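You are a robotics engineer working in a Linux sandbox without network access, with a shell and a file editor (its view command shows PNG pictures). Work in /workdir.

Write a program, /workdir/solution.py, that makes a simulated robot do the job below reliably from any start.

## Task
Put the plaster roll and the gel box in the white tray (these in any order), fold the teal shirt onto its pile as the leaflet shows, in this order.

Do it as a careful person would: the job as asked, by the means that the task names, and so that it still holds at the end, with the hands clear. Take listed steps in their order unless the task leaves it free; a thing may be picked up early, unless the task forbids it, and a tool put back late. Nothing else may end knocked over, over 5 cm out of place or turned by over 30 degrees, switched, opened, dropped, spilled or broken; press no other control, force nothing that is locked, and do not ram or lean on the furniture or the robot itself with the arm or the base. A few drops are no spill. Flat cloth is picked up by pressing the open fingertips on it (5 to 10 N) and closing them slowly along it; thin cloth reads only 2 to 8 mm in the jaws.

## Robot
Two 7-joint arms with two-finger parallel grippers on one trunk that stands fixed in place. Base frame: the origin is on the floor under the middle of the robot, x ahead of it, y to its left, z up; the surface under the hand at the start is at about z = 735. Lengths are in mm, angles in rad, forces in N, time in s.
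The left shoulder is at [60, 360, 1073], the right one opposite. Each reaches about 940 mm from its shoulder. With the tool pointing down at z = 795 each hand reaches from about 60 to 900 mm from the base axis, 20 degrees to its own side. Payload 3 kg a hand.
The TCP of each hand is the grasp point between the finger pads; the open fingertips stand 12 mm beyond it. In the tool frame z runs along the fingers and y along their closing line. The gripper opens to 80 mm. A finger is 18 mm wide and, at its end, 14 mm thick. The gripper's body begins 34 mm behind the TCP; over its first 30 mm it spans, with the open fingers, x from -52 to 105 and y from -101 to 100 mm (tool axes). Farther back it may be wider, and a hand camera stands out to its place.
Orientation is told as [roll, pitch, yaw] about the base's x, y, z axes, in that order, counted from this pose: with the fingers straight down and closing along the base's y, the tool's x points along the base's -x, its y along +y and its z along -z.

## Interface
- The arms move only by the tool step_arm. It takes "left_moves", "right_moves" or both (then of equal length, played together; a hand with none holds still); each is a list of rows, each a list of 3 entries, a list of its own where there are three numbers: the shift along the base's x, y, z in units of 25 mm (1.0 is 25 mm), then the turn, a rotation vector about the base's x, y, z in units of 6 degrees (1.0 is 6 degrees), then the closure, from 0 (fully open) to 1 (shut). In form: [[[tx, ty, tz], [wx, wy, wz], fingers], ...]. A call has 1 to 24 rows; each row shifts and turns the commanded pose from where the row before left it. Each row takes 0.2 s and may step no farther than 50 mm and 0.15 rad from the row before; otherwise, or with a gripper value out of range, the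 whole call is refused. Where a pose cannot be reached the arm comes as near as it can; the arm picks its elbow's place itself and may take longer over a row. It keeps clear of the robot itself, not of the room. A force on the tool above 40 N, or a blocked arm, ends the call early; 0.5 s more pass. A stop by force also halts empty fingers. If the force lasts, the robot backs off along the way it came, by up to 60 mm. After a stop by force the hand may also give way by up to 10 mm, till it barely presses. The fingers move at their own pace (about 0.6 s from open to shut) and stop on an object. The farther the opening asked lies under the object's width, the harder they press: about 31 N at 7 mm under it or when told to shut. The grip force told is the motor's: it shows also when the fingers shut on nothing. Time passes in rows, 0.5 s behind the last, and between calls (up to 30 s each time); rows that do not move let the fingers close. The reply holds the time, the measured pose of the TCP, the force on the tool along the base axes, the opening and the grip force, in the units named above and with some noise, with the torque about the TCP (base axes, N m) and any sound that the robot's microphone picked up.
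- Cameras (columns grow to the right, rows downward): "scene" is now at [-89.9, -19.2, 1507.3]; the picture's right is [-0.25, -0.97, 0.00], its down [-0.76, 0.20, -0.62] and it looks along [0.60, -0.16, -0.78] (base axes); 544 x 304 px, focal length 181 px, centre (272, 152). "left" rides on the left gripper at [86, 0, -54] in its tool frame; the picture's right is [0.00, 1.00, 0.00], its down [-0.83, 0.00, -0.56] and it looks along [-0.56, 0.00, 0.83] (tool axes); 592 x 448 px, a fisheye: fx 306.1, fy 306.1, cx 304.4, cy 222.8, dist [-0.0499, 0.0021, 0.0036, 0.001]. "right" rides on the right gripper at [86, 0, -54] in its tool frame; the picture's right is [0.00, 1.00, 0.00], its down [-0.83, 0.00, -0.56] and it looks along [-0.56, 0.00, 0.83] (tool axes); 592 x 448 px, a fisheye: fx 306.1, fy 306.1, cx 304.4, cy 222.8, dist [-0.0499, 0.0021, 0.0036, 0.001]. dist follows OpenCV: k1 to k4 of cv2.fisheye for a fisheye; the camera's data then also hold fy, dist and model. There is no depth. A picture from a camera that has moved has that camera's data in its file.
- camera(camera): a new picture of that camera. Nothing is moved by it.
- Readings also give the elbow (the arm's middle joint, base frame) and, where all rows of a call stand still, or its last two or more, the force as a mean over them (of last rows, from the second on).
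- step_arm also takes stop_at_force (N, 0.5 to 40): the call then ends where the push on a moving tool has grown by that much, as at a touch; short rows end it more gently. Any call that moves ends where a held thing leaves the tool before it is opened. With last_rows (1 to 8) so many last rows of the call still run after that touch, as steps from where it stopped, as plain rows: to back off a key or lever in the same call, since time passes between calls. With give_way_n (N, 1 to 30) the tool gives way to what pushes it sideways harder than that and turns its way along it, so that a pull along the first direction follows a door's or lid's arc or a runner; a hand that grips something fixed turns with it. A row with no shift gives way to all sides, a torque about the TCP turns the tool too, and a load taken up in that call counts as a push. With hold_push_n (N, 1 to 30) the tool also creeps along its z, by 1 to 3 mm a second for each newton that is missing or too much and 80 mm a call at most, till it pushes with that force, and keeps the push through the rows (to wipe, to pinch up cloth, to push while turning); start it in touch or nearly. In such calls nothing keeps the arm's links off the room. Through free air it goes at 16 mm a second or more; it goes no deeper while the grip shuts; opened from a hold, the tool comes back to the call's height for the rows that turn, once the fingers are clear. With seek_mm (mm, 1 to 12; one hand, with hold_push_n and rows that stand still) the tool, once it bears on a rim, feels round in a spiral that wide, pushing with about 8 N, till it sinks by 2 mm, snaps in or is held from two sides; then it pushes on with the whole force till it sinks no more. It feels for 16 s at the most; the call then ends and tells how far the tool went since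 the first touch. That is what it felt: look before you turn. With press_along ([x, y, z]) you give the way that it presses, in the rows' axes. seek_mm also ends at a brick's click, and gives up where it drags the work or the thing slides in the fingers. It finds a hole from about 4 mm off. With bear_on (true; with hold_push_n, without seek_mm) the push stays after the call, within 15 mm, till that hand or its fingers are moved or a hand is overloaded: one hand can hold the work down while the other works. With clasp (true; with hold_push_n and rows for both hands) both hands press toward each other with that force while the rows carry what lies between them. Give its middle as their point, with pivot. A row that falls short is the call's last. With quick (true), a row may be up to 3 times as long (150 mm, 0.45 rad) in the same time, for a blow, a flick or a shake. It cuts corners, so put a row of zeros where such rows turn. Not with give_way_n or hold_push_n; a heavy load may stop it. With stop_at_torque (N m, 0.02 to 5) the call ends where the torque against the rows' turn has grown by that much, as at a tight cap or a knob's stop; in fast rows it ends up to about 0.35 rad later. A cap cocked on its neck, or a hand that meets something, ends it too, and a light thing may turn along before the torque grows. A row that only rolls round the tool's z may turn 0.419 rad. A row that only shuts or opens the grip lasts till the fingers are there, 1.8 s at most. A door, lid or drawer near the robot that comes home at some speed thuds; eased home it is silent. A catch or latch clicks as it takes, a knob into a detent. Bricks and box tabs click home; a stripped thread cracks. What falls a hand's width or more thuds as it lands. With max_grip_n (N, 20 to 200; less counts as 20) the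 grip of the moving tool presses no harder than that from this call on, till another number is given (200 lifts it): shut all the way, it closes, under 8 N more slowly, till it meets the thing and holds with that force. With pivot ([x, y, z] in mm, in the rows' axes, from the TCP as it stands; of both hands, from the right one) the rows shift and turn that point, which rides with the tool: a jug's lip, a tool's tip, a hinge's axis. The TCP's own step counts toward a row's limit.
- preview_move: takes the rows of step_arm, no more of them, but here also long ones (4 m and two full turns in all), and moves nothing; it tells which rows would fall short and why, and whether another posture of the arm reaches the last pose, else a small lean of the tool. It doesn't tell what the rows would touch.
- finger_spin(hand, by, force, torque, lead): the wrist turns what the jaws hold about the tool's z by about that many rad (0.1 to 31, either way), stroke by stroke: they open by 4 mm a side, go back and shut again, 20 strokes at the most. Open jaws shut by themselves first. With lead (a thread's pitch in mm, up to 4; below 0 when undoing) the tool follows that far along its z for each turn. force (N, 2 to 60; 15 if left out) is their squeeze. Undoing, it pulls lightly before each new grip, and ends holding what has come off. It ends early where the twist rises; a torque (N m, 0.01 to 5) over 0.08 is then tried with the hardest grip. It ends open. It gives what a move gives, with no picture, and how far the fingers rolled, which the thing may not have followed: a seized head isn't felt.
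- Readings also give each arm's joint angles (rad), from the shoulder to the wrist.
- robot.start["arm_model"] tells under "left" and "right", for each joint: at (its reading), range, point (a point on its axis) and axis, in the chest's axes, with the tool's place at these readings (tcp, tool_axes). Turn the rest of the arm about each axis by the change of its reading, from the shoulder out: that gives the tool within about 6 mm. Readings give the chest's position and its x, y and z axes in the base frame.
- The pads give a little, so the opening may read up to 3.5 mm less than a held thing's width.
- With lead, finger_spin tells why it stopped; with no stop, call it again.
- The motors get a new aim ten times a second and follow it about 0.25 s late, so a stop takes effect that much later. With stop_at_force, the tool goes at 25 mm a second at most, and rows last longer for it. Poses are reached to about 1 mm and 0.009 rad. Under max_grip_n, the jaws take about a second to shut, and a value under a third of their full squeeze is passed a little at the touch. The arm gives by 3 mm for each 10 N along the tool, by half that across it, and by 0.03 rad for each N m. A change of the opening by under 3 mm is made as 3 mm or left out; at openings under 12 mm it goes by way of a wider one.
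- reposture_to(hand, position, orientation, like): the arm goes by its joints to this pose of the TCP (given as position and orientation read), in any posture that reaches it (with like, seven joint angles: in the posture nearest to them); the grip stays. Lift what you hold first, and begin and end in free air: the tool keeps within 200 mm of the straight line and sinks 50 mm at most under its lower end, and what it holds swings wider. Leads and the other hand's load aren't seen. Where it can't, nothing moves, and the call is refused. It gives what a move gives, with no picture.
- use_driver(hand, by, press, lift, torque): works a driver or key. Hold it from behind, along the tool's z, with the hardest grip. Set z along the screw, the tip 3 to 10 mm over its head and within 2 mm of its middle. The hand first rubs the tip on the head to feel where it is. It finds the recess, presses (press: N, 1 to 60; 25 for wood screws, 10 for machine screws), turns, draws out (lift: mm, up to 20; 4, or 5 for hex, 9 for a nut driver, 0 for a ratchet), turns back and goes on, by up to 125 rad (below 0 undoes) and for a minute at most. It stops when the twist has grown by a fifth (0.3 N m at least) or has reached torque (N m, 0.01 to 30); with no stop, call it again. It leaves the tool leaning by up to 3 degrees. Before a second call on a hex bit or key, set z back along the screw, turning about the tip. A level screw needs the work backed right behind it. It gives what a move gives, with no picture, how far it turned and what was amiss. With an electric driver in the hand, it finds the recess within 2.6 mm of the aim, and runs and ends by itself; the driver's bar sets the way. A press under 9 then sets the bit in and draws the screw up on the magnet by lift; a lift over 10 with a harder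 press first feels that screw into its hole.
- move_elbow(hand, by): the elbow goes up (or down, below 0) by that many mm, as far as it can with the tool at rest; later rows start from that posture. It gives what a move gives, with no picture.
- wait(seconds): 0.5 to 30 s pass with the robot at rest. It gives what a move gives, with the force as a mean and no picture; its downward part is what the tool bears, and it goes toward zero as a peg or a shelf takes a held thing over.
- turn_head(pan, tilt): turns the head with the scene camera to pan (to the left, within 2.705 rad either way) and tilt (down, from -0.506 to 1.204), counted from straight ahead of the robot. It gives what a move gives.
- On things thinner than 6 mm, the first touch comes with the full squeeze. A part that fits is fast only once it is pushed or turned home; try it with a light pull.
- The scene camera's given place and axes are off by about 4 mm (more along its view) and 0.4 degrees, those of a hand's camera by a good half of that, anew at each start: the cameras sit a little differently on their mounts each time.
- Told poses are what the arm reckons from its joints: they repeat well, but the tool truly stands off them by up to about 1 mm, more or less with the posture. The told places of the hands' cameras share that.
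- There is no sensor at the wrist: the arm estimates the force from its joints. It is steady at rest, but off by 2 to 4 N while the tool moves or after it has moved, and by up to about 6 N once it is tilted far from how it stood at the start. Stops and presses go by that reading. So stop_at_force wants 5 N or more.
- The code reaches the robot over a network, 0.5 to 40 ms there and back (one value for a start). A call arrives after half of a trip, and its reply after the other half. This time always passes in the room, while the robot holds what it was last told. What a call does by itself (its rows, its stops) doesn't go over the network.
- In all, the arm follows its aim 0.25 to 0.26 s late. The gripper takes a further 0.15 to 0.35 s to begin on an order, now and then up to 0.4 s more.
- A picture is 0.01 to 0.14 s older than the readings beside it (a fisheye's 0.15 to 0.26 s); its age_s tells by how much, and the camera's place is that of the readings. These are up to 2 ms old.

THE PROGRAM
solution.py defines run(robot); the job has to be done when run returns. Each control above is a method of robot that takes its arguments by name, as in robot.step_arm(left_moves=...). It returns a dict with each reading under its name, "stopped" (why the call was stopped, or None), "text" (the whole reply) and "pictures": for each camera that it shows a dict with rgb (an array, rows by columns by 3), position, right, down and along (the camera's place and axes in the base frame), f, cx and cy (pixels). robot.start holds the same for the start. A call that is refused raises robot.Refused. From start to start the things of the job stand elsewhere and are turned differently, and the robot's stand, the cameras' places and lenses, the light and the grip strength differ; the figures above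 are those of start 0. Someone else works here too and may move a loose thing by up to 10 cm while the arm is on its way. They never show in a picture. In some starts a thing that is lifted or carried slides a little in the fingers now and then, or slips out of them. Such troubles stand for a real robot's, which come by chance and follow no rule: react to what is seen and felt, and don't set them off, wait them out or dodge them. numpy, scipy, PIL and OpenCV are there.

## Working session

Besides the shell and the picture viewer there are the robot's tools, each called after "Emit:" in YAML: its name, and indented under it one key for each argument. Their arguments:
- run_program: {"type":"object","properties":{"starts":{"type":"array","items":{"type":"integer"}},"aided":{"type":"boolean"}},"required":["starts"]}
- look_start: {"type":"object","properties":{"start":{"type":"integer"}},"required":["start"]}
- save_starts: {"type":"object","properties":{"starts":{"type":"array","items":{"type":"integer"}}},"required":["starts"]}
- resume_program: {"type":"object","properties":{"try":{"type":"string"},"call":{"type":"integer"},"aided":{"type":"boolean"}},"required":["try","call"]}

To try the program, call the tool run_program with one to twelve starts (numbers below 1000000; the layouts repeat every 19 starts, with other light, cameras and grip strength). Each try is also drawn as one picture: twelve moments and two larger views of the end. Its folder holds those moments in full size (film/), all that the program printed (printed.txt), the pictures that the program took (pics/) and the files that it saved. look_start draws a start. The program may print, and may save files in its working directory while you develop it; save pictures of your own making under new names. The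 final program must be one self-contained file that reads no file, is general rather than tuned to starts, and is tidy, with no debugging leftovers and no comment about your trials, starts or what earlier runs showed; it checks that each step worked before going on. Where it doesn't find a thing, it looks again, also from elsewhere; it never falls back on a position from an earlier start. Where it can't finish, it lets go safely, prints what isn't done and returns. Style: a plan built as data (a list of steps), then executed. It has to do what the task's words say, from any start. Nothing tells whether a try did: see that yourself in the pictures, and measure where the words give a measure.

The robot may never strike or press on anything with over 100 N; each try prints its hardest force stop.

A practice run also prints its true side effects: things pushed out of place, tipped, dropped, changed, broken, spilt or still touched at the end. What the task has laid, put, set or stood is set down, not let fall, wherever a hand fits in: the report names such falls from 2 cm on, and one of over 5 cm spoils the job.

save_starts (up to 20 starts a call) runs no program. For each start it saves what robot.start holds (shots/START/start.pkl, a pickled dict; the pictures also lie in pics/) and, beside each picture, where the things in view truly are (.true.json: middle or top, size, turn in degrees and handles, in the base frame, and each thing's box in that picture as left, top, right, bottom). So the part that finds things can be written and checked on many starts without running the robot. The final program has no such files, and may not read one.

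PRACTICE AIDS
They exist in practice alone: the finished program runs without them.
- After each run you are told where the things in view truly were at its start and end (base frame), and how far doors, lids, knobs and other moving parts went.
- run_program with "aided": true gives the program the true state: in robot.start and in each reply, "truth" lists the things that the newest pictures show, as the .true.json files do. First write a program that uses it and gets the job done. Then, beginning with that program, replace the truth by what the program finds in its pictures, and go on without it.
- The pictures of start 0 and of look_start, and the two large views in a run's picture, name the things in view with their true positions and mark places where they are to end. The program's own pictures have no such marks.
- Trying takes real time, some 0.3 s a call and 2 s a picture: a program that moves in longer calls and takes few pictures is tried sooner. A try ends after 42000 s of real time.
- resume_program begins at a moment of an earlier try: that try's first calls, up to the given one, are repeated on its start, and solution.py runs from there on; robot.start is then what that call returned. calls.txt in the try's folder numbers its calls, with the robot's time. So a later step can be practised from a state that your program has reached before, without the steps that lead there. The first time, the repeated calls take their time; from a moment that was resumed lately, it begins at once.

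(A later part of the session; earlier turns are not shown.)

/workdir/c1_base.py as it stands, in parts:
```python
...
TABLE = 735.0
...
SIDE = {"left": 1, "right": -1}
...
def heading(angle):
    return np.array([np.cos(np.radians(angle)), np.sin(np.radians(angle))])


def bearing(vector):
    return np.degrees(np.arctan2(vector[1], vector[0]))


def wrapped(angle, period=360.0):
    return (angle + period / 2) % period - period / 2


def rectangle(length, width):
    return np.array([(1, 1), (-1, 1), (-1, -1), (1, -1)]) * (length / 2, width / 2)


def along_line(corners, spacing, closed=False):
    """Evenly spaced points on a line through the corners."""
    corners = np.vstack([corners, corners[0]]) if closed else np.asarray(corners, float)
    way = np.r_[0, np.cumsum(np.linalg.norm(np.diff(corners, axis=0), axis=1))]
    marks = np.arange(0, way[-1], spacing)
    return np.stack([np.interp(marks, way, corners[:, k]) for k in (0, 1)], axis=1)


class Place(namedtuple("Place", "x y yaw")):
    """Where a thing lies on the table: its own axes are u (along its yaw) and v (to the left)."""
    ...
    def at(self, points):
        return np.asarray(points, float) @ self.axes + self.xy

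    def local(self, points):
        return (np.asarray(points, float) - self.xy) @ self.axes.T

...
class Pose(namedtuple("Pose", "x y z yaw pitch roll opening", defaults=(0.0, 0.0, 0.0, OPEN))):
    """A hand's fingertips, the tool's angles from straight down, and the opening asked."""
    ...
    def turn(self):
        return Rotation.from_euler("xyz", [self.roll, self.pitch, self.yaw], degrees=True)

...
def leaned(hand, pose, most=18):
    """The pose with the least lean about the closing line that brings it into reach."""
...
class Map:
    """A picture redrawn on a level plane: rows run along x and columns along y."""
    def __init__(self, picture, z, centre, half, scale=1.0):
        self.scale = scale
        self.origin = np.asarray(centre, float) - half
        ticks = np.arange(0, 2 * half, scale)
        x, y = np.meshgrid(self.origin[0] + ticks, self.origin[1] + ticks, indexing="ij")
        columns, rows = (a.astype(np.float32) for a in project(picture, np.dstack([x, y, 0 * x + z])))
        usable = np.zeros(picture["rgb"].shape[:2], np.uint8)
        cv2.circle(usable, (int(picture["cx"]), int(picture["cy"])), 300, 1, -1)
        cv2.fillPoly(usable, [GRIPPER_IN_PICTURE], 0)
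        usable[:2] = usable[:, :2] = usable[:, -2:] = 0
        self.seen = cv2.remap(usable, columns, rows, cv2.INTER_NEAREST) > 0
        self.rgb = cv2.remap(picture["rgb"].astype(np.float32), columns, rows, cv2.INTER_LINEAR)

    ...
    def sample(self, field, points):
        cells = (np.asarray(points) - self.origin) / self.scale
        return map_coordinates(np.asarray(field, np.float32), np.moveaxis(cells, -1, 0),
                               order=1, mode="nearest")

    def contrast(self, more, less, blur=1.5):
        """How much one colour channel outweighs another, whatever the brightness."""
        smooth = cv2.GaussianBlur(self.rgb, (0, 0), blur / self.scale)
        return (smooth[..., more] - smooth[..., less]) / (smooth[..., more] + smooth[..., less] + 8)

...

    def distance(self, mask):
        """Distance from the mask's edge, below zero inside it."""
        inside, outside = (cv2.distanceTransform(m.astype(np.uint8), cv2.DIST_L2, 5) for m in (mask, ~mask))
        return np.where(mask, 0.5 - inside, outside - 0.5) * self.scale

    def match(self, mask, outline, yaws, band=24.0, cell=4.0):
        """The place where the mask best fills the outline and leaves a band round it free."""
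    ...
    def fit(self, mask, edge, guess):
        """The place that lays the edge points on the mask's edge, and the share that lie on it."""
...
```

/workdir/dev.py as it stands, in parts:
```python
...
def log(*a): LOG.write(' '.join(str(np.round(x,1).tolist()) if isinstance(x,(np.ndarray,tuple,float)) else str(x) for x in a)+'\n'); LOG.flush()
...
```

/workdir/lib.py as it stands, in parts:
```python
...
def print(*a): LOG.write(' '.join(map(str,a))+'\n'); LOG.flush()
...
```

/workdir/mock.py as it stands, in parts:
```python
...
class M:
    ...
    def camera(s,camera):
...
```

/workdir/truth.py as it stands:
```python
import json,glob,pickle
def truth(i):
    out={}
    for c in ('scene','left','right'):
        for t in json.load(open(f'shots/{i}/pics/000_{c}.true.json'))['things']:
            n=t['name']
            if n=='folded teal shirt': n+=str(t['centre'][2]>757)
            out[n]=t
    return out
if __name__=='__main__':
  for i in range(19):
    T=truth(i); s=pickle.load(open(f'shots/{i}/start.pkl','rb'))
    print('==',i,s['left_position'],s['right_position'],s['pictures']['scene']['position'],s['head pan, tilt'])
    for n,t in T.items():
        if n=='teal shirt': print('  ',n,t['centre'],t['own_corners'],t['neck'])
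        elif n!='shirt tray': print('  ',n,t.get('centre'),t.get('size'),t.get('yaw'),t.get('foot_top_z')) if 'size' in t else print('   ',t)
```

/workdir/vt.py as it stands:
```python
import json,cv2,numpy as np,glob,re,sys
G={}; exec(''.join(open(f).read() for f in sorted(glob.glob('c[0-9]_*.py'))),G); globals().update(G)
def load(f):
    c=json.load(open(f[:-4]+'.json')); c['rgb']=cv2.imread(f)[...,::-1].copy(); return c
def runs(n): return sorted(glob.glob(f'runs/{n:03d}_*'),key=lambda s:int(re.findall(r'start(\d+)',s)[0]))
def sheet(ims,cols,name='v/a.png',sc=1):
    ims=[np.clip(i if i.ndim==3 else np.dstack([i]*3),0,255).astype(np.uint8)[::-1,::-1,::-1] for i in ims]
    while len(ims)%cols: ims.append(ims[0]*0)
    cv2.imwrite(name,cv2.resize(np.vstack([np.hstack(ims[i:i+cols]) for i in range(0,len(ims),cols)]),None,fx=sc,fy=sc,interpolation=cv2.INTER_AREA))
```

View /workdir/v/a.png

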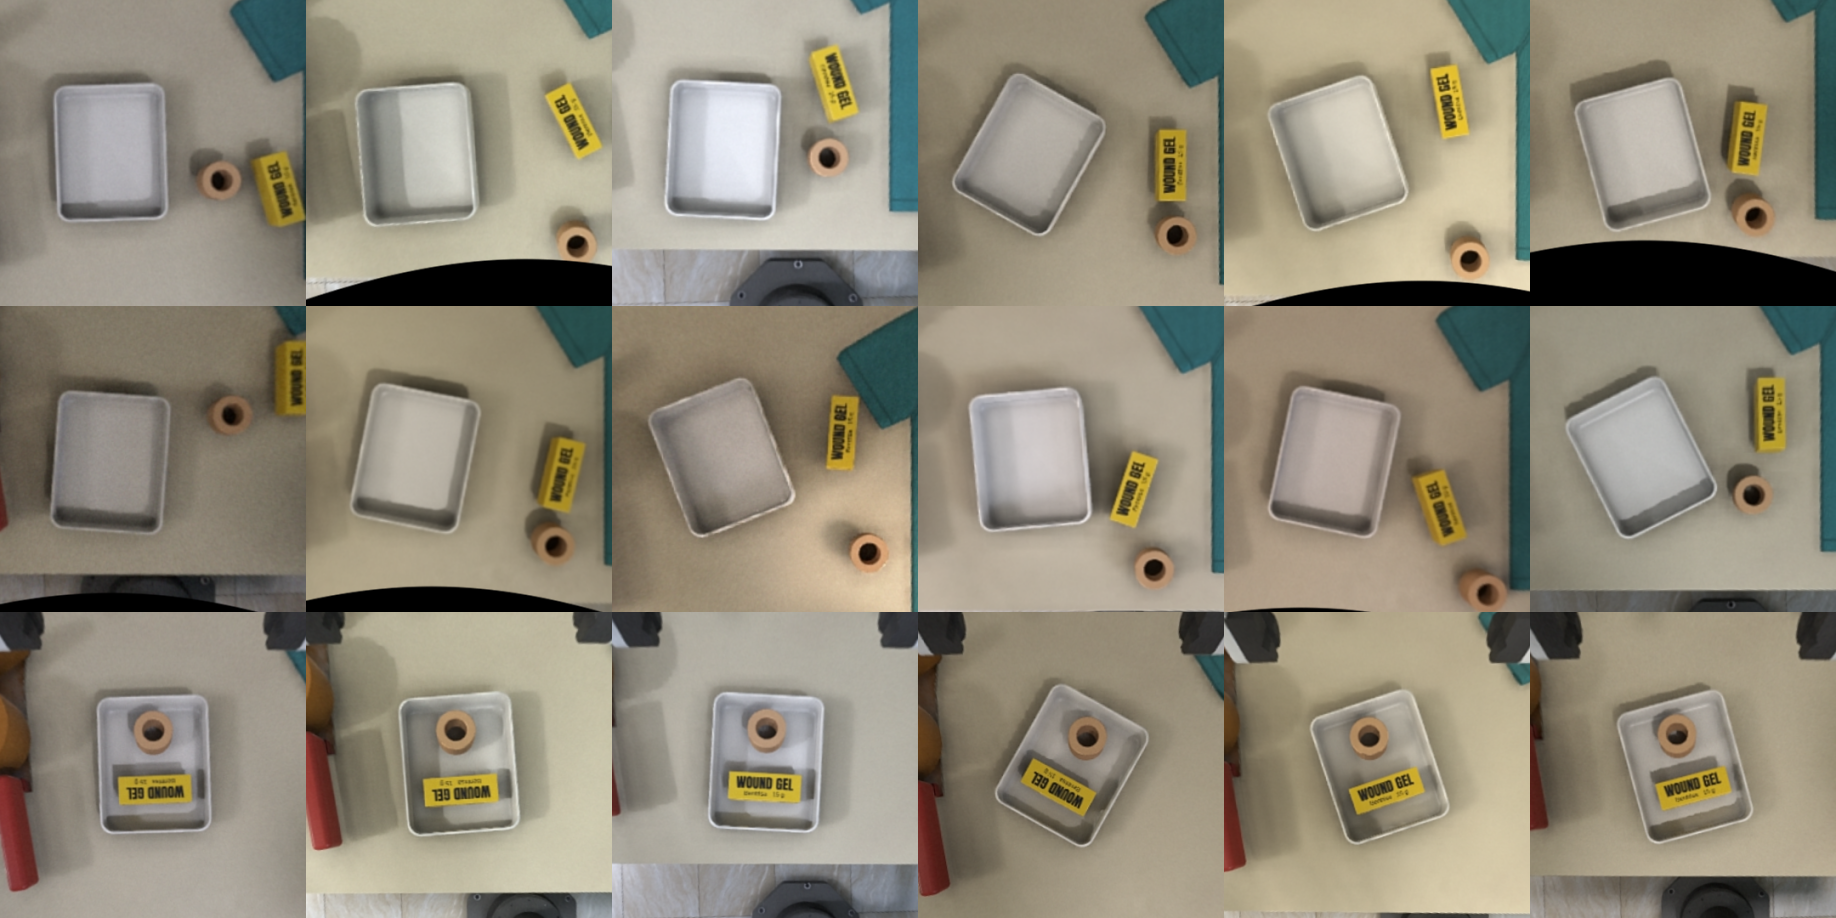

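```bash
cd /workdir && cat > clr.py <<'E'
from vt import *
def links(hand,p):
    S=np.array([60,360*SIDE[hand],1073.]); z=p.pointing; F=p.tcp-207*z; b=S-F; a=b-z*(b@z); W=F+88*a/np.linalg.norm(a)
    d=W-S; L=np.linalg.norm(d); e=d/L; x=(326.6**2-392.8**2+L*L)/2/L; h=np.sqrt(max(326.6**2-x*x,0)); up=np.array([0,0,1.])-e*e[2]; up/=np.linalg.norm(up)
    E=S+e*x+up*h; seg=lambda a,b:[a+(b-a)*t for t in np.linspace(0,1,12)]
    y=p.turn.apply([0,1,0]); xx=p.turn.apply([-1,0,0])
    return [(q,55) for q in seg(E,W)+seg(W,F)+seg(F-z*30,p.tcp-110*z)]+[(q,35) for q in seg(p.tcp-70*z-70*y,p.tcp-70*z+70*y)]+[(p.tcp-64*z+86*xx,25)]
def gap(l,r): return round(min(np.linalg.norm(a-b)-ra-rb for a,ra in links('left',l) for b,rb in links('right',r)))
if __name__=='__main__':
  print('s22 landing (met)',gap(Pose(750,-125,750,-31,-18),Pose(474,-65,750)),'s20 (blocked)',gap(Pose(705,-185,750,-31,-18),Pose(424,-120,750)))
  print('s23 landing ok',gap(Pose(712,-190,746,-31,-18),Pose(428,-115,746)),'s20 right pinch ok',gap(Pose(424,-309,738),Pose(702,-373,738,-31)),'hem ok',gap(Pose(666,-60,750,-90,-14),Pose(660,-202,750,90,-14)))
  for hem,yc in((450,-90),(450,-65),(400,-150),(400,-125),(350,-190)):
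    for pit in(0,-10,-18):
        print(hem,yc,pit,'landing',gap(leaned('left',Pose(hem+295,yc-30,750,-31)),Pose(hem+22,yc+20,750,0,pit)),'right pinch',gap(Pose(hem+22,yc-168,738,0,pit),Pose(hem+298,yc-235,738,-31)),'hover',gap(Pose(hem+22,yc-153,800,0,pit),Pose(hem+298,yc-220,800,-31)), 'cuff hand pitched +10',gap(Pose(hem+22,yc-168,738,0,pit),Pose(hem+298,yc-235,738,-31,-12)))
E
python3 clr.py
```

```text
s22 landing (met) -3 s20 (blocked) 16
s23 landing ok 10 s20 right pinch ok 21 hem ok 91
450 -90 0 landing 3 right pinch 15 hover 8 cuff hand pitched +10 -12
450 -90 -10 landing 27 right pinch 40 hover 30 cuff hand pitched +10 17
450 -90 -18 landing 48 right pinch 64 hover 52 cuff hand pitched +10 43
450 -65 0 landing -2 right pinch 20 hover 14 cuff hand pitched +10 -7
450 -65 -10 landing 23 right pinch 44 hover 36 cuff hand pitched +10 21
450 -65 -18 landing 44 right pinch 68 hover 57 cuff hand pitched +10 47
400 -150 0 landing 23 right pinch 20 hover 11 cuff hand pitched +10 -9
400 -150 -10 landing 50 right pinch 51 hover 38 cuff hand pitched +10 25
400 -150 -18 landing 71 right pinch 80 hover 63 cuff hand pitched +10 55
400 -125 0 landing 21 right pinch 24 hover 15 cuff hand pitched +10 -5
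400 -125 -10 landing 48 right pinch 54 hover 42 cuff hand pitched +10 28
400 -125 -18 landing 71 right pinch 83 hover 67 cuff hand pitched +10 58
350 -190 0 landing 40 right pinch 29 hover 17 cuff hand pitched +10 -1
350 -190 -10 landing 69 right pinch 64 hover 48 cuff hand pitched +10 35
350 -190 -18 landing 92 right pinch 94 hover 77 cuff hand pitched +10 68
```

```bash
cd /workdir && python3 - <<'E'
s=open('c1_base.py').read()
s=s.replace('''        self.scale = scale
''','''        self.z, self.scale = z, scale
        self.camera = np.array(picture["position"], float)
''')
a=s.index('    def contrast('); b=s.index('    def distance(')
s=s[:a]+'''    def hues(self, blur=1.2):
        """Red over green and green over blue, as logarithms, whatever the brightness."""
        red, green, blue = np.log(cv2.GaussianBlur(self.rgb, (0, 0), blur / self.scale) + 4).transpose(2, 0, 1)
        return red - green, green - blue

    def hues_off_table(self):
        """The hues less those of the bare table, which fills most of the map."""
        redness, yellowness = self.hues()
        bare = self.seen & ~self.teal() & (self.rgb.min(axis=2) > 0.7 * np.median(self.rgb[self.seen]))
        return redness - np.median(redness[bare]), yellowness - np.median(yellowness[bare])

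    def teal(self):
        redness, yellowness = self.hues()
        return (redness < -0.3) & (redness + yellowness < -0.16) & self.seen

    def lowered(self, points, z):
        """Where the map shows points that truly lie at the height z."""
        share = (self.camera[2] - self.z) / (self.camera[2] - z)
        return self.camera[:2] + (points - self.camera[:2]) * share

'''+s[b:]
open('c1_base.py','w').write(s)
E
cat > c2_tray.py <<'E'

# ---------------------------------------------------------------------------- the tray

TRAY = rectangle(160, 130)
TRAY_INSIDE = np.array([75.0, 60.0])    # half the length and width of its floor
TRAY_FLOOR = TABLE + 4
TRAY_RIM = TABLE + 30

# One way that a thing can lie: its outline from above, its height and its width across v.
Lie = namedtuple("Lie", "outline height width round")
Thing = namedtuple("Thing", "name colour lies")
Sighting = namedtuple("Sighting", "place lie")

ROLL = Thing("plaster roll",
             lambda redness, yellowness: (redness > 0.13) & (yellowness > 0.04) & (yellowness < 2 * redness + 0.1),
             [Lie(22 * heading(np.arange(0, 360, 15)).T, 25, 44, True), Lie(rectangle(44, 25), 36, 25, False)])
BOX = Thing("gel box",
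            lambda redness, yellowness: (yellowness > 0.45) & (redness < 0.22) & (redness > -0.25),
            [Lie(rectangle(85, 32), 26, 32, False), Lie(rectangle(85, 26), 32, 26, False)])


def spot_tray(picture, near):
    """The tray's place in a picture, or None: it is whiter than the table."""
    view = Map(picture, TRAY_RIM, near, 300, 1.5)
    redness, yellowness = view.hues_off_table()
    whiteness = -(redness + yellowness)
    plain = view.seen & ~view.teal()
    best = (0.0, None, None)
    for least in (0.04, 0.08, 0.13):
        mask = (whiteness > least) & plain
        score, guess = view.match(mask, TRAY, range(-90, 90, 6), band=16)
        best = max(best, (score, guess, mask), key=lambda entry: entry[0])
    score, guess, mask = best
    if score < 0.5:
        return None
    tray, share = view.fit(mask, along_line(TRAY, 4, closed=True), guess)
    return tray if share > 0.45 else None


def spot_thing(picture, thing, near, tray):
    """The thing's place and lie in a picture, or None: a patch of its colour, size and shape."""
    view = Map(picture, TABLE + 25, near, 300)
    mask = (thing.colour(*view.hues_off_table()) & view.seen).astype(np.uint8)
    mask = cv2.morphologyEx(cv2.morphologyEx(mask, cv2.MORPH_OPEN, np.ones((2, 2))), cv2.MORPH_CLOSE, np.ones((5, 5)))
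    count, labels, stats, _ = cv2.connectedComponentsWithStats(mask)
    ways = heading(np.arange(0, 360, 10))
    best = (3.0, None)
    for label in range(1, count):
        patch = labels == label
        if not 500 < stats[label, cv2.CC_STAT_AREA] < 6000 or (cv2.dilate(patch.astype(np.uint8), np.ones((5, 5))) > view.seen).any():
            continue
        points = view.points(patch)
        extents = (points @ ways).max(axis=0)
        middle = points.mean(axis=0)
        long_way = bearing(np.linalg.eigh(np.cov(points.T))[1][:, 1])
        foot = TRAY_FLOOR if tray and np.all(np.abs(tray.local(middle)) < TRAY_INSIDE) else TABLE
        for rank, lie in enumerate(thing.lies):
            def misfit(values):
                corners = Place(*values).at(lie.outline)
                shown = np.vstack([view.lowered(corners, z) for z in (foot, foot + lie.height)])
                return (shown @ ways).max(axis=0) - extents

            result = least_squares(misfit, (*middle, long_way))
            error = np.sqrt(np.mean(result.fun ** 2)) + 0.8 * rank
            if error < best[0]:
                best = (error, Sighting(Place(*result.x), lie))
    return best[1]
E
cat > t1.py <<'E'
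from vt import *
import time
from truth import truth
def test(f,T,tag):
    p=load(f); near=np.array(p['position'][:2])+(40,0); t0=time.time()
    t=T['white tray']; tr=spot_tray(p,near); o=[tag]
    o.append('tray '+(str(np.round([*(tr.xy-t['centre'][:2]),wrapped(tr.yaw-t['yaw']-90,180)]).astype(int)) if tr else 'None'))
    for th in(ROLL,BOX):
        s=spot_thing(p,th,near,tr); t=T[th.name]
        o.append(th.name[-4:]+(str(np.round([*(s.place.xy-t['centre'][:2]),0 if s.lie.round else wrapped(s.place.yaw-t['yaw'],180)]).astype(int))+('' if s.lie is th.lies[0] else ' SIDE') if s else ' None'))
    print(*o,end=' | ')
if __name__=='__main__':
  for d in runs(9):
    test(d+'/pics/002_left.png',json.load(open(d+'/truth.json')),d[-2:]); test(sorted(glob.glob(d+'/pics/01*_left.png'))[0],json.load(open(d+'/truth2.json')),''); print()
  for i in range(19): test(f'shots/{i}/pics/000_left.png',truth(i),str(i)); print() if i%2 else 0
E
time python3 t1.py
```

```text
20 tray [-1 -1  0] roll[2 0 0]  box[1 0 0] |  tray [-1 -2  0] roll[ 1 -1  0]  box[ 1 -1 -1] | 
21 tray [-2 -1  0] roll None  box[1 0 0] |  tray [ 0 -2  1] roll[1 2 0]  box[1 1 0] | 
22 tray [ 2 -2  0] roll[5 1 0]  box[3 1 1] |  tray [ 1 -2  0] roll[2 0 0]  box[4 0 0] | 
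23 tray [-3 -3 -1] roll[1 1 0]  box[0 1 0] |  tray [-2 -2  0] roll[-1  0  0]  box[-1 -1  0] | 
26 tray [-1 -6  0] roll[ 3 -2  0]  box[-1 -2  0] |  tray [-4 -4 -1] roll[-3 -3  0]  box[-2 -2  0] | 
27 tray [-2 -3  0] roll[2 0 0]  box[ 0 -1 -1] |  tray [-4 -3  0] roll[-3 -2  0]  box[-2 -1 -1] | 
28 tray [-5 -1  0] roll[-3  0  0]  box[-3  0  1] |  tray [-2  2 -1] roll[-1  2  0]  box[-1  2  0] | 
30 tray [0 1 0] roll[3 4 0]  box[1 2 0] |  tray [-1  1  0] roll[0 2 0]  box[1 2 0] | 
33 tray [0 0 0] roll[4 3 0]  box[ 2  2 -1] |  tray [-1  1  0] roll[1 2 0]  box[2 4 1] | 
34 tray [-2 -4  0] roll[ 0 -1  0]  box[ 0 -1  1] |  tray None roll[1 0 0]  box[-1 -1  0] | 
35 tray [-4  0  0] roll[-2  3  0]  box[-3  2 -1] |  tray [-4 -1  0] roll[-3  2  0]  box[-4  1  0] | 
37 tray [ 0 -2  0] roll[3 1 0]  box[1 0 0] |  tray [-1 -2  0] roll[ 0 -1  0]  box[ 1 -1 -1] | 
0 tray [ 0 -1  0] roll[1 2 0]  box[3 2 1] | 1 tray [-16  -4  -1] roll[-4 -2  0]  box[-4 -1  2] | 
2 tray [2 1 0] roll None  box[3 6 0] | 3 tray [-1  1  0] roll[1 5 0]  box[-1  5  1] | 
4 tray [-2 -1 -1] roll[1 3 0]  box[0 2 0] | 5 tray [-5 -3 -1] roll[-3 -2  0]  box None | 
6 tray [-3 -1  0] roll[-1  1  0]  box[-3  0  1] | 7 tray [-2 -1  0] roll None  box[0 1 1] | 
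8 tray [-1  0  0] roll[1 3 0]  box[0 2 0] | 9 tray [3 0 0] roll[4 3 0]  box[4 4 1] | 
10 tray [ 2 -2  0] roll None  box[4 1 0] | 11 tray [-2  1  0] roll[1 5 0]  box[-1  3  0] | 
12 tray None roll None  box None | 13 tray [-3 -2  0] roll[-2  0  0]  box[-2  0  1] | 
14 tray [ 0  0 -1] roll[3 1 0]  box[2 0 0] | 15 tray [-1  1  0] roll[3 3 0]  box[2 2 1] | 
16 tray [-2 -4  0] roll None  box None | 17 tray [-2  2 -1] roll[0 4 0]  box[1 3 0] | 
18 tray [-2  0 -1] roll[-1  0  0]  box[-1 -1  0] | 
real	0m10.850s
user	0m8.879s
sys	0m1.379s
```

```bash
cd /workdir && python3 - <<'E'
from vt import *
from truth import truth
L=[('runs/009_start21/pics/002_left.png',truth(2)),(sorted(glob.glob('runs/009_start34/pics/01*_left.png'))[0],truth(15))]+[(f'shots/{i}/pics/000_left.png',truth(i)) for i in(1,2,5,7,10,12,16)]
A=[];B=[]
for f,T in L:
    p=load(f); v=Map(p,760,np.array(p['position'][:2])+(40,0),300,1.5); r,y=v.hues_off_table(); A.append(v.rgb)
    B.append(np.dstack([ROLL.colour(r,y)*255,BOX.colour(r,y)*255,np.clip(-(r+y)*1200,0,255)])*v.seen[...,None])
sheet(A+B,9,sc=.52)
E
```

```text
(no output)
```

View /workdir/v/a.png

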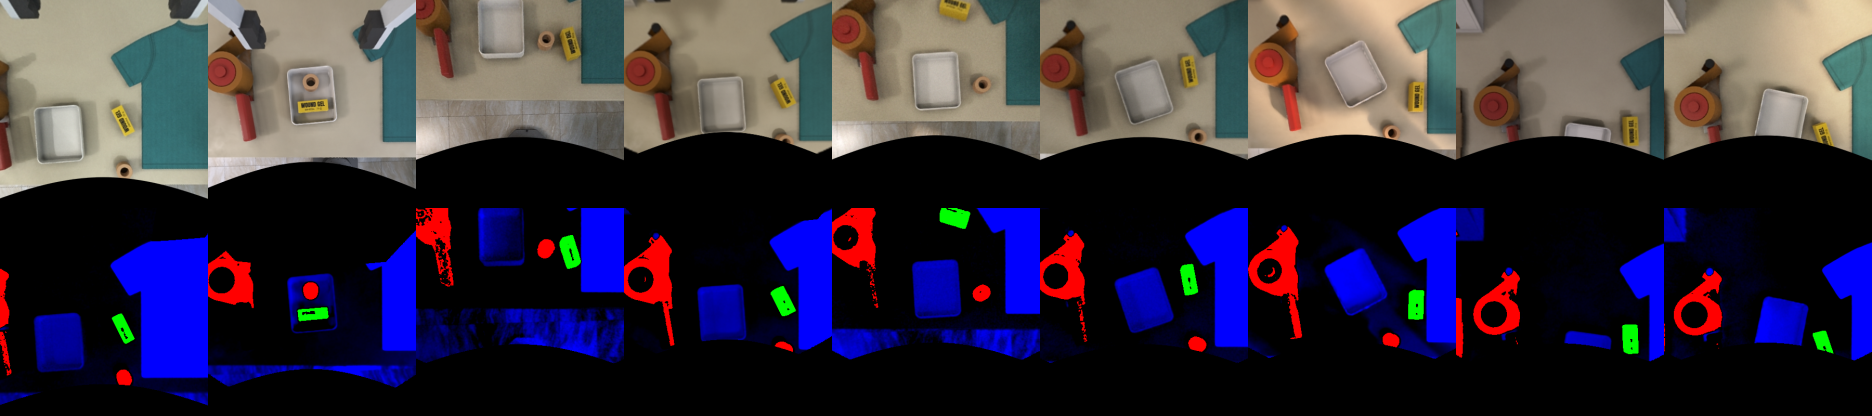

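```bash
cd /workdir && python3 - <<'E'
s=open('c2_tray.py').read()
s=s.replace('''    plain = view.seen & ~view.teal()
    best = (0.0, None, None)
    for least in (0.04, 0.08, 0.13):
        mask = (whiteness > least) & plain
''','''    coloured = (np.hypot(redness, yellowness) > 0.3) | (whiteness < -0.12)
    view.seen &= cv2.dilate(coloured.astype(np.uint8), np.ones((5, 5))) == 0
    best = (0.0, None, None)
    for least in (0.025, 0.05, 0.08, 0.13):
        mask = (whiteness > least) & view.seen
''').replace("    if score < 0.5:","    DBG.append(round(score,2))\n    if score < 0.5:")
open('c2_tray.py','w').write(s+"DBG=[]\n")
E
python3 - <<'E'
from t1 import *
for d in runs(9):
    test(sorted(glob.glob(d+'/pics/01*_left.png'))[0],json.load(open(d+'/truth2.json')),'')
for d in runs(9): spot_tray(load(d+'/pics/002_left.png'),(570,130))
for i in range(19): p=load(f'shots/{i}/pics/000_left.png'); spot_tray(p,np.array(p['position'][:2])+(80,0))
print();print(DBG); DBG.clear()
for d in runs(9): spot_tray(load(d+'/pics/004_right.png'),(600,-520))
for i in range(19): p=load(f'shots/{i}/pics/000_right.png'); spot_tray(p,np.array(p['position'][:2])+(80,0))
print('no tray',DBG)
ims=[]
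for d in runs(9):
    t=json.load(open(d+'/truth.json'))['pile']; P=Place(*t['centre'][:2],t['yaw']+90); p=load(d+'/pics/004_right.png')
    v=Map(p,766,P.xy,200); g=np.stack(np.meshgrid(np.arange(-140,140),np.arange(-120,120),indexing='ij'),-1); W=P.at(g)
    ims.append(np.dstack([v.sample(v.rgb[...,k],W) for k in range(3)])); print(np.round(np.array(p['position'][:2])-P.xy),end='')
    for u in(-114,114): ims[-1][140+u,:]=(255,0,0)
    for u in(-94,94): ims[-1][:,120+u]=(255,0,0)
sheet(ims,6,sc=1.1)
E
```

```text
 tray [-1 -2  0] roll[ 1 -1  0]  box[ 1 -1 -1] |  tray [ 1 -2  2] roll[1 2 0]  box[1 1 0] |  tray [ 1 -2  0] roll[2 0 0]  box[4 0 0] |  tray [-2 -2  0] roll[-1  0  0]  box[-1 -1  0] |  tray [-4 -4 -1] roll[-3 -3  0]  box[-2 -2  0] |  tray [-4 -3  0] roll[-3 -2  0]  box[-2 -1 -1] |  tray [-2  1  0] roll[-1  2  0]  box[-1  2  0] |  tray [-1  1  0] roll[0 2 0]  box[1 2 0] |  tray [-1  1  0] roll[1 2 0]  box[2 4 1] |  tray [-1 -3  0] roll[-1  0  0]  box[-1 -1  0] |  tray [-4  0  0] roll[-3  2  0]  box[-4  1  0] |  tray [-1 -2  0] roll[ 0 -1  0]  box[ 1 -1 -1] | 
[0.7, 0.69, 0.72, 0.69, 0.7, 0.69, 0.65, 0.69, 0.88, 0.64, 0.69, 0.69, 0.93, 0.9, 0.93, 0.94, 0.93, 0.88, 0.9, 0.93, 0.93, 0.93, 0.94, 0.9, 0.94, 0.88, 0.8, 0.91, 0.94, 0.92, 0.83, 0.93, 0.89, 0.93, 0.9, 0.94, 0.44, 0.83, 0.92, 0.92, 0.69, 0.92, 0.8]
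no tray [0.36, 0.49, 0.44, 0.51, 0.5, 0.53, 0.3, 0.54, 0.48, 0.6, 0.34, 0.43, 0.26, 0.4, 0.27, 0.34, 0.38, 0.3, 0.34, 0.25, 0.25, 0.26, 0.34, 0.26, 0.26, 0.28, 0.26, 0.54, 0.26, 0.42, 0.38]
[-22. 203.][ 4. 42.][-110.   39.][-22.  36.][  7. -12.][36. 63.][-15. 158.][32. 78.][23. 34.][-28.  -8.][ 21. 148.][-86.  79.]
```

View /workdir/v/a.png

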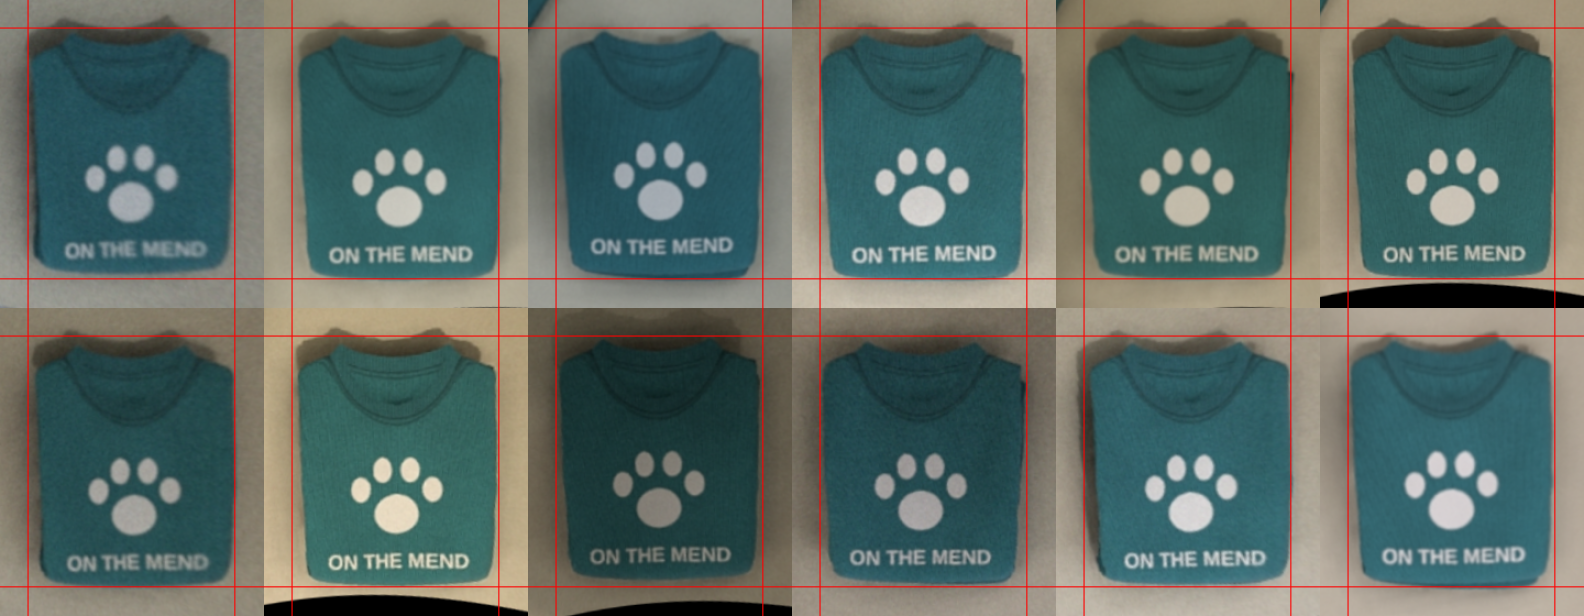

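```bash
cd /workdir && python3 - <<'E'
from vt import *
out=[]
for d in runs(9):
    t=json.load(open(d+'/truth.json'))['pile']; P=Place(*t['centre'][:2],t['yaw']+90); p=load(d+'/pics/004_right.png')
    v=Map(p,766,P.xy,150); m=(~v.teal()&v.seen).astype(np.uint8); n,l,st,c=cv2.connectedComponentsWithStats(m)
    B=[(st[k,4],P.local(c[k][::-1]+v.origin)) for k in range(1,n) if 150<st[k,4]<3000]; B=[b for b in B if -70<b[1][0]<20 and abs(b[1][1])<60]
    B.sort(key=lambda b:b[1][1]); out.append([[b[0],*b[1]] for b in B]+[[0,*(np.array(p['position'][:2])-P.xy)]])
o=np.array(out); print(o.mean(0).round(1)); print(o.std(0).round(1)); print(np.polyfit(o[:,5,2],o[:,2,2],1),p['position'])
E
```

```text
[[ 4.1140e+02 -2.3300e+01 -3.3400e+01]
 [ 3.9430e+02 -5.7000e+00 -1.2900e+01]
 [ 1.2927e+03 -4.6000e+01 -7.0000e-01]
 [ 3.9130e+02 -6.0000e+00  1.2400e+01]
 [ 3.9940e+02 -2.4100e+01  3.2200e+01]
 [ 0.0000e+00 -1.3300e+01  7.1700e+01]]
[[14.6  2.4  1.7]
 [13.7  2.3  1.7]
 [28.6  2.3  1.7]
 [13.7  2.3  1.7]
 [15.2  2.3  1.8]
 [ 0.  43.6 63.7]]
[-0.01074961  0.11211955] [534.5, -519.1, 1106.7]
```

```bash
cd /workdir && ls && cat c1_base.py
```

```text
__pycache__
c1_base.py
c2_tray.py
c3_cloth.py
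chk.py
clr.py
dev.py
e.py
e8.py
e8_old.py
lib.py
log.txt
logs.sh
mk.sh
mock.py
multi.py
osheet.py
pics
pv.py
runs
sheet.py
shots
solution.py
start0
t1.py
truth.py
v
vt.py
"""Puts the plaster roll and the gel box in the tray, then folds the shirt onto its pile.

Lengths are in mm and angles in degrees.  Poses name the point between the fingertips.
"""
from collections import namedtuple

import cv2
import numpy as np
from scipy.ndimage import map_coordinates
from scipy.optimize import least_squares
from scipy.spatial.transform import Rotation

TABLE = 735.0
HANDS = ("left", "right")
SIDE = {"left": 1, "right": -1}
OPEN = 80.0
TIP = 12.0                      # the fingertips stand this far beyond the TCP
WRIST_REACH = 710.0             # farthest that a wrist is asked to go from its shoulder


class Trouble(Exception):
    """A step could not be done."""


# ---------------------------------------------------------------------------- geometry

def heading(angle):
    return np.array([np.cos(np.radians(angle)), np.sin(np.radians(angle))])


def bearing(vector):
    return np.degrees(np.arctan2(vector[1], vector[0]))


def wrapped(angle, period=360.0):
    return (angle + period / 2) % period - period / 2


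def rectangle(length, width):
    return np.array([(1, 1), (-1, 1), (-1, -1), (1, -1)]) * (length / 2, width / 2)


def along_line(corners, spacing, closed=False):
    """Evenly spaced points on a line through the corners."""
    corners = np.vstack([corners, corners[0]]) if closed else np.asarray(corners, float)
    way = np.r_[0, np.cumsum(np.linalg.norm(np.diff(corners, axis=0), axis=1))]
    marks = np.arange(0, way[-1], spacing)
    return np.stack([np.interp(marks, way, corners[:, k]) for k in (0, 1)], axis=1)


class Place(namedtuple("Place", "x y yaw")):
    """Where a thing lies on the table: its own axes are u (along its yaw) and v (to the left)."""

    @property
    def xy(self):
        return np.array([self.x, self.y])

    @property
    def axes(self):
        return np.array([heading(self.yaw), heading(self.yaw + 90)])

    def at(self, points):
        return np.asarray(points, float) @ self.axes + self.xy

    def local(self, points):
        return (np.asarray(points, float) - self.xy) @ self.axes.T

    def moved(self, shift):
        return Place(*(self.xy + shift), self.yaw)


class Pose(namedtuple("Pose", "x y z yaw pitch roll opening", defaults=(0.0, 0.0, 0.0, OPEN))):
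    """A hand's fingertips, the tool's angles from straight down, and the opening asked."""

    @property
    def xy(self):
        return np.array([self.x, self.y])

    @property
    def turn(self):
        return Rotation.from_euler("xyz", [self.roll, self.pitch, self.yaw], degrees=True)

    @property
    def pointing(self):
        return self.turn.apply([0.0, 0.0, -1.0])

    @property
    def tcp(self):
        return np.array(self[:3]) - TIP * self.pointing

    def but(self, **changes):
        return self._replace(**changes)

    def moved(self, shift=(0.0, 0.0), up=0.0, **changes):
        return self._replace(x=self.x + shift[0], y=self.y + shift[1], z=self.z + up, **changes)

    def toward(self, other, share):
        return Pose(*(np.array(self) + (np.array(other) - np.array(self)) * share))


def reaches(hand, pose):
    """Whether the wrist stays within the arm's length of the shoulder."""
    flange = pose.tcp - 207 * pose.pointing
    back = np.array([60.0, 360.0 * SIDE[hand], 1073.0]) - flange
    across = back - pose.pointing * (back @ pose.pointing)
    return np.linalg.norm(back - 88 * across / np.linalg.norm(across)) <= WRIST_REACH


def leaned(hand, pose, most=18):
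    """The pose with the least lean about the closing line that brings it into reach."""
    for lean in range(0, most + 1, 2):
        for pitch in (pose.pitch - lean, pose.pitch + lean):
            if reaches(hand, pose.but(pitch=pitch)):
                return pose.but(pitch=pitch)
    return pose.but(pitch=pose.pitch - most)


# ---------------------------------------------------------------------------- the arms

PARKED = {"left": Pose(430, 330, 1020), "right": Pose(430, -400, 1020)}


class Arms:
    """Moves the hands through lists of poses and keeps the newest readings."""

    def __init__(self, robot):
        self.robot = robot
        self.readings = robot.start
        self.opening = {hand: OPEN for hand in HANDS}

    def pose(self, hand):
        roll, pitch, yaw = np.degrees(self.readings[hand + "_orientation"])
        tcp = Pose(*self.readings[hand + "_position"], yaw, pitch, roll, self.opening[hand])
        return Pose(*(np.array(tcp[:3]) + TIP * tcp.pointing), *tcp[3:])

    def width(self, hand):
        return self.readings[hand + "_width"]

    def move(self, ways, step=48.0, **options):
        """Takes each hand named through its poses, the hands in step with each other."""
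        tracks = {hand: [self.pose(hand)] for hand in ways}
        for goals in zip(*ways.values()):
            legs = [(track[-1], goal) for track, goal in zip(tracks.values(), goals)]
            count = max(self.rows_needed(begin, end, step) for begin, end in legs)
            for track, (begin, end) in zip(tracks.values(), legs):
                track += [begin.toward(end, (k + 1) / count) for k in range(count)]
        length = len(next(iter(tracks.values()))) - 1
        for first in range(0, length, 24):
            parts = {hand: track[first:first + 25] for hand, track in tracks.items()}
            moves = {hand + "_moves": [self.row(a, b) for a, b in zip(part, part[1:])]
                     for hand, part in parts.items()}
            self.readings = self.robot.step_arm(**moves, **options)
            if self.readings["stopped"]:
                return False
            self.opening.update({hand: part[-1].opening for hand, part in parts.items()})
        return True

    @staticmethod
    def rows_needed(begin, end, step):
        turn = np.linalg.norm(np.array(end[3:6]) - np.array(begin[3:6]))
        if abs(end.yaw - begin.yaw) > 1:
            turn *= 1.0 + abs(np.sin(np.radians(max(abs(begin.pitch), abs(end.pitch))))) / 2
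        shift = np.linalg.norm(np.array(end[:3]) - np.array(begin[:3]))
        return max(1, int(np.ceil(shift / step)), int(np.ceil(turn / 8.4)))

    @staticmethod
    def row(begin, end):
        turn = (end.turn * begin.turn.inv()).as_rotvec(degrees=True)
        closure = float(np.clip(1 - end.opening / OPEN, 0, 1))
        return [((end.tcp - begin.tcp) / 25).tolist(), (turn / 6).tolist(), closure]

    def look(self, hand, point, height=1065.0):
        """A picture from over a point of the table, with the other hand out of the way."""
        other = HANDS[1 - HANDS.index(hand)]
        goal = Pose(point[0], point[1], height, pitch=15)
        while not reaches(hand, goal):
            goal = goal.moved(-10 * heading(bearing(goal.xy - (60, 360 * SIDE[hand]))))
        self.move({hand: [goal, goal], other: [PARKED[other]] * 2})
        return self.robot.camera(camera=hand)["pictures"][hand]


# ---------------------------------------------------------------------------- pictures

GRIPPER_IN_PICTURE = np.array([
    (0, 380), (80, 380), (135, 288), (215, 288), (215, 345), (170, 405), (440, 405),
    (398, 345), (398, 288), (478, 288), (535, 380), (592, 380), (592, 448), (0, 448)])


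def project(picture, points):
    """Columns and rows at which a hand's fisheye camera shows points of the base frame."""
    rays = points - np.array(picture["position"])
    x, y, z = (rays @ np.array(picture[axis]) for axis in ("right", "down", "along"))
    radius = np.hypot(x, y) + 1e-9
    angle = np.arctan2(radius, z)
    bent = angle * np.polyval([*picture["dist"][::-1], 1.0], angle ** 2) / radius
    return picture["cx"] + picture["f"] * bent * x, picture["cy"] + picture["fy"] * bent * y


class Map:
    """A picture redrawn on a level plane: rows run along x and columns along y."""

    def __init__(self, picture, z, centre, half, scale=1.0):
        self.z, self.scale = z, scale
        self.camera = np.array(picture["position"], float)
        self.origin = np.asarray(centre, float) - half
        ticks = np.arange(0, 2 * half, scale)
        x, y = np.meshgrid(self.origin[0] + ticks, self.origin[1] + ticks, indexing="ij")
        columns, rows = (a.astype(np.float32) for a in project(picture, np.dstack([x, y, 0 * x + z])))
        usable = np.zeros(picture["rgb"].shape[:2], np.uint8)
        cv2.circle(usable, (int(picture["cx"]), int(picture["cy"])), 300, 1, -1)
        cv2.fillPoly(usable, [GRIPPER_IN_PICTURE], 0)
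        usable[:2] = usable[:, :2] = usable[:, -2:] = 0
        self.seen = cv2.remap(usable, columns, rows, cv2.INTER_NEAREST) > 0
        self.rgb = cv2.remap(picture["rgb"].astype(np.float32), columns, rows, cv2.INTER_LINEAR)

    def points(self, mask):
        return np.argwhere(mask) * self.scale + self.origin

    def sample(self, field, points):
        cells = (np.asarray(points) - self.origin) / self.scale
        return map_coordinates(np.asarray(field, np.float32), np.moveaxis(cells, -1, 0),
                               order=1, mode="nearest")

    def hues(self, blur=1.2):
        """Red over green and green over blue, as logarithms, whatever the brightness."""
        red, green, blue = np.log(cv2.GaussianBlur(self.rgb, (0, 0), blur / self.scale) + 4).transpose(2, 0, 1)
        return red - green, green - blue

    def hues_off_table(self):
        """The hues less those of the bare table, which fills most of the map."""
        redness, yellowness = self.hues()
        bare = self.seen & ~self.teal() & (self.rgb.min(axis=2) > 0.7 * np.median(self.rgb[self.seen]))
        return redness - np.median(redness[bare]), yellowness - np.median(yellowness[bare])

    def teal(self):
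        redness, yellowness = self.hues()
        return (redness < -0.3) & (redness + yellowness < -0.16) & self.seen

    def lowered(self, points, z):
        """Where the map shows points that truly lie at the height z."""
        share = (self.camera[2] - self.z) / (self.camera[2] - z)
        return self.camera[:2] + (points - self.camera[:2]) * share

    def distance(self, mask):
        """Distance from the mask's edge, below zero inside it."""
        inside, outside = (cv2.distanceTransform(m.astype(np.uint8), cv2.DIST_L2, 5) for m in (mask, ~mask))
        return np.where(mask, 0.5 - inside, outside - 0.5) * self.scale

    def match(self, mask, outline, yaws, band=24.0, cell=4.0):
        """The place where the mask best fills the outline and leaves a band round it free."""
        field = cv2.resize(np.where(mask, 1.0, -1.0 * self.seen).astype(np.float32), None,
                           fx=self.scale / cell, fy=self.scale / cell, interpolation=cv2.INTER_AREA)
        middle = (outline.min(axis=0) + outline.max(axis=0)) / 2
        half = int((np.linalg.norm(outline - middle, axis=1).max() + band) / cell) + 1
        field = np.pad(field, half)
        best = (-1.0, None)
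        for yaw in yaws:
            corners = Place(0, 0, yaw).at(outline - middle) / cell + half
            shape = np.zeros((2 * half + 1,) * 2, np.uint8)
            cv2.fillPoly(shape, [np.round(corners[:, ::-1]).astype(np.int32)], 1)
            ring = (cv2.distanceTransform(1 - shape, cv2.DIST_L2, 3) * cell <= band) & (shape == 0)
            weights = (shape / shape.sum() - ring / ring.sum()).astype(np.float32) / 2
            _, score, _, (column, row) = cv2.minMaxLoc(cv2.matchTemplate(field, weights, cv2.TM_CCORR))
            if score > best[0]:
                centre = Place(*(self.origin + (np.array([row, column]) + 0.5) * cell), yaw)
                best = (score, Place(*centre.at(-middle), yaw))
        return best

    def fit(self, mask, edge, guess):
        """The place that lays the edge points on the mask's edge, and the share that lie on it."""
        distance = self.distance(mask)

        def gaps(values):
            points = Place(*values).at(edge)
            return self.sample(distance, points) * self.sample(self.seen, points)

        values = np.array(guess, float)
        for slack in (8.0, 2.5):
            values = least_squares(gaps, values, loss="cauchy", f_scale=slack, x_scale=(1, 1, 0.3),
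                                   diff_step=None, jac="3-point").x
        return Place(*values), np.mean(np.abs(gaps(values)) < 5)

    def run_of(self, mask, starts, direction, longest):
        """How far the mask goes on from each start in a direction."""
        marks = np.arange(0.0, longest)
        inside = self.sample(mask, starts[:, None] + marks[:, None] * direction) > 0.5
        return np.where(inside.all(axis=1), longest, np.argmin(inside, axis=1) - 0.5)
```

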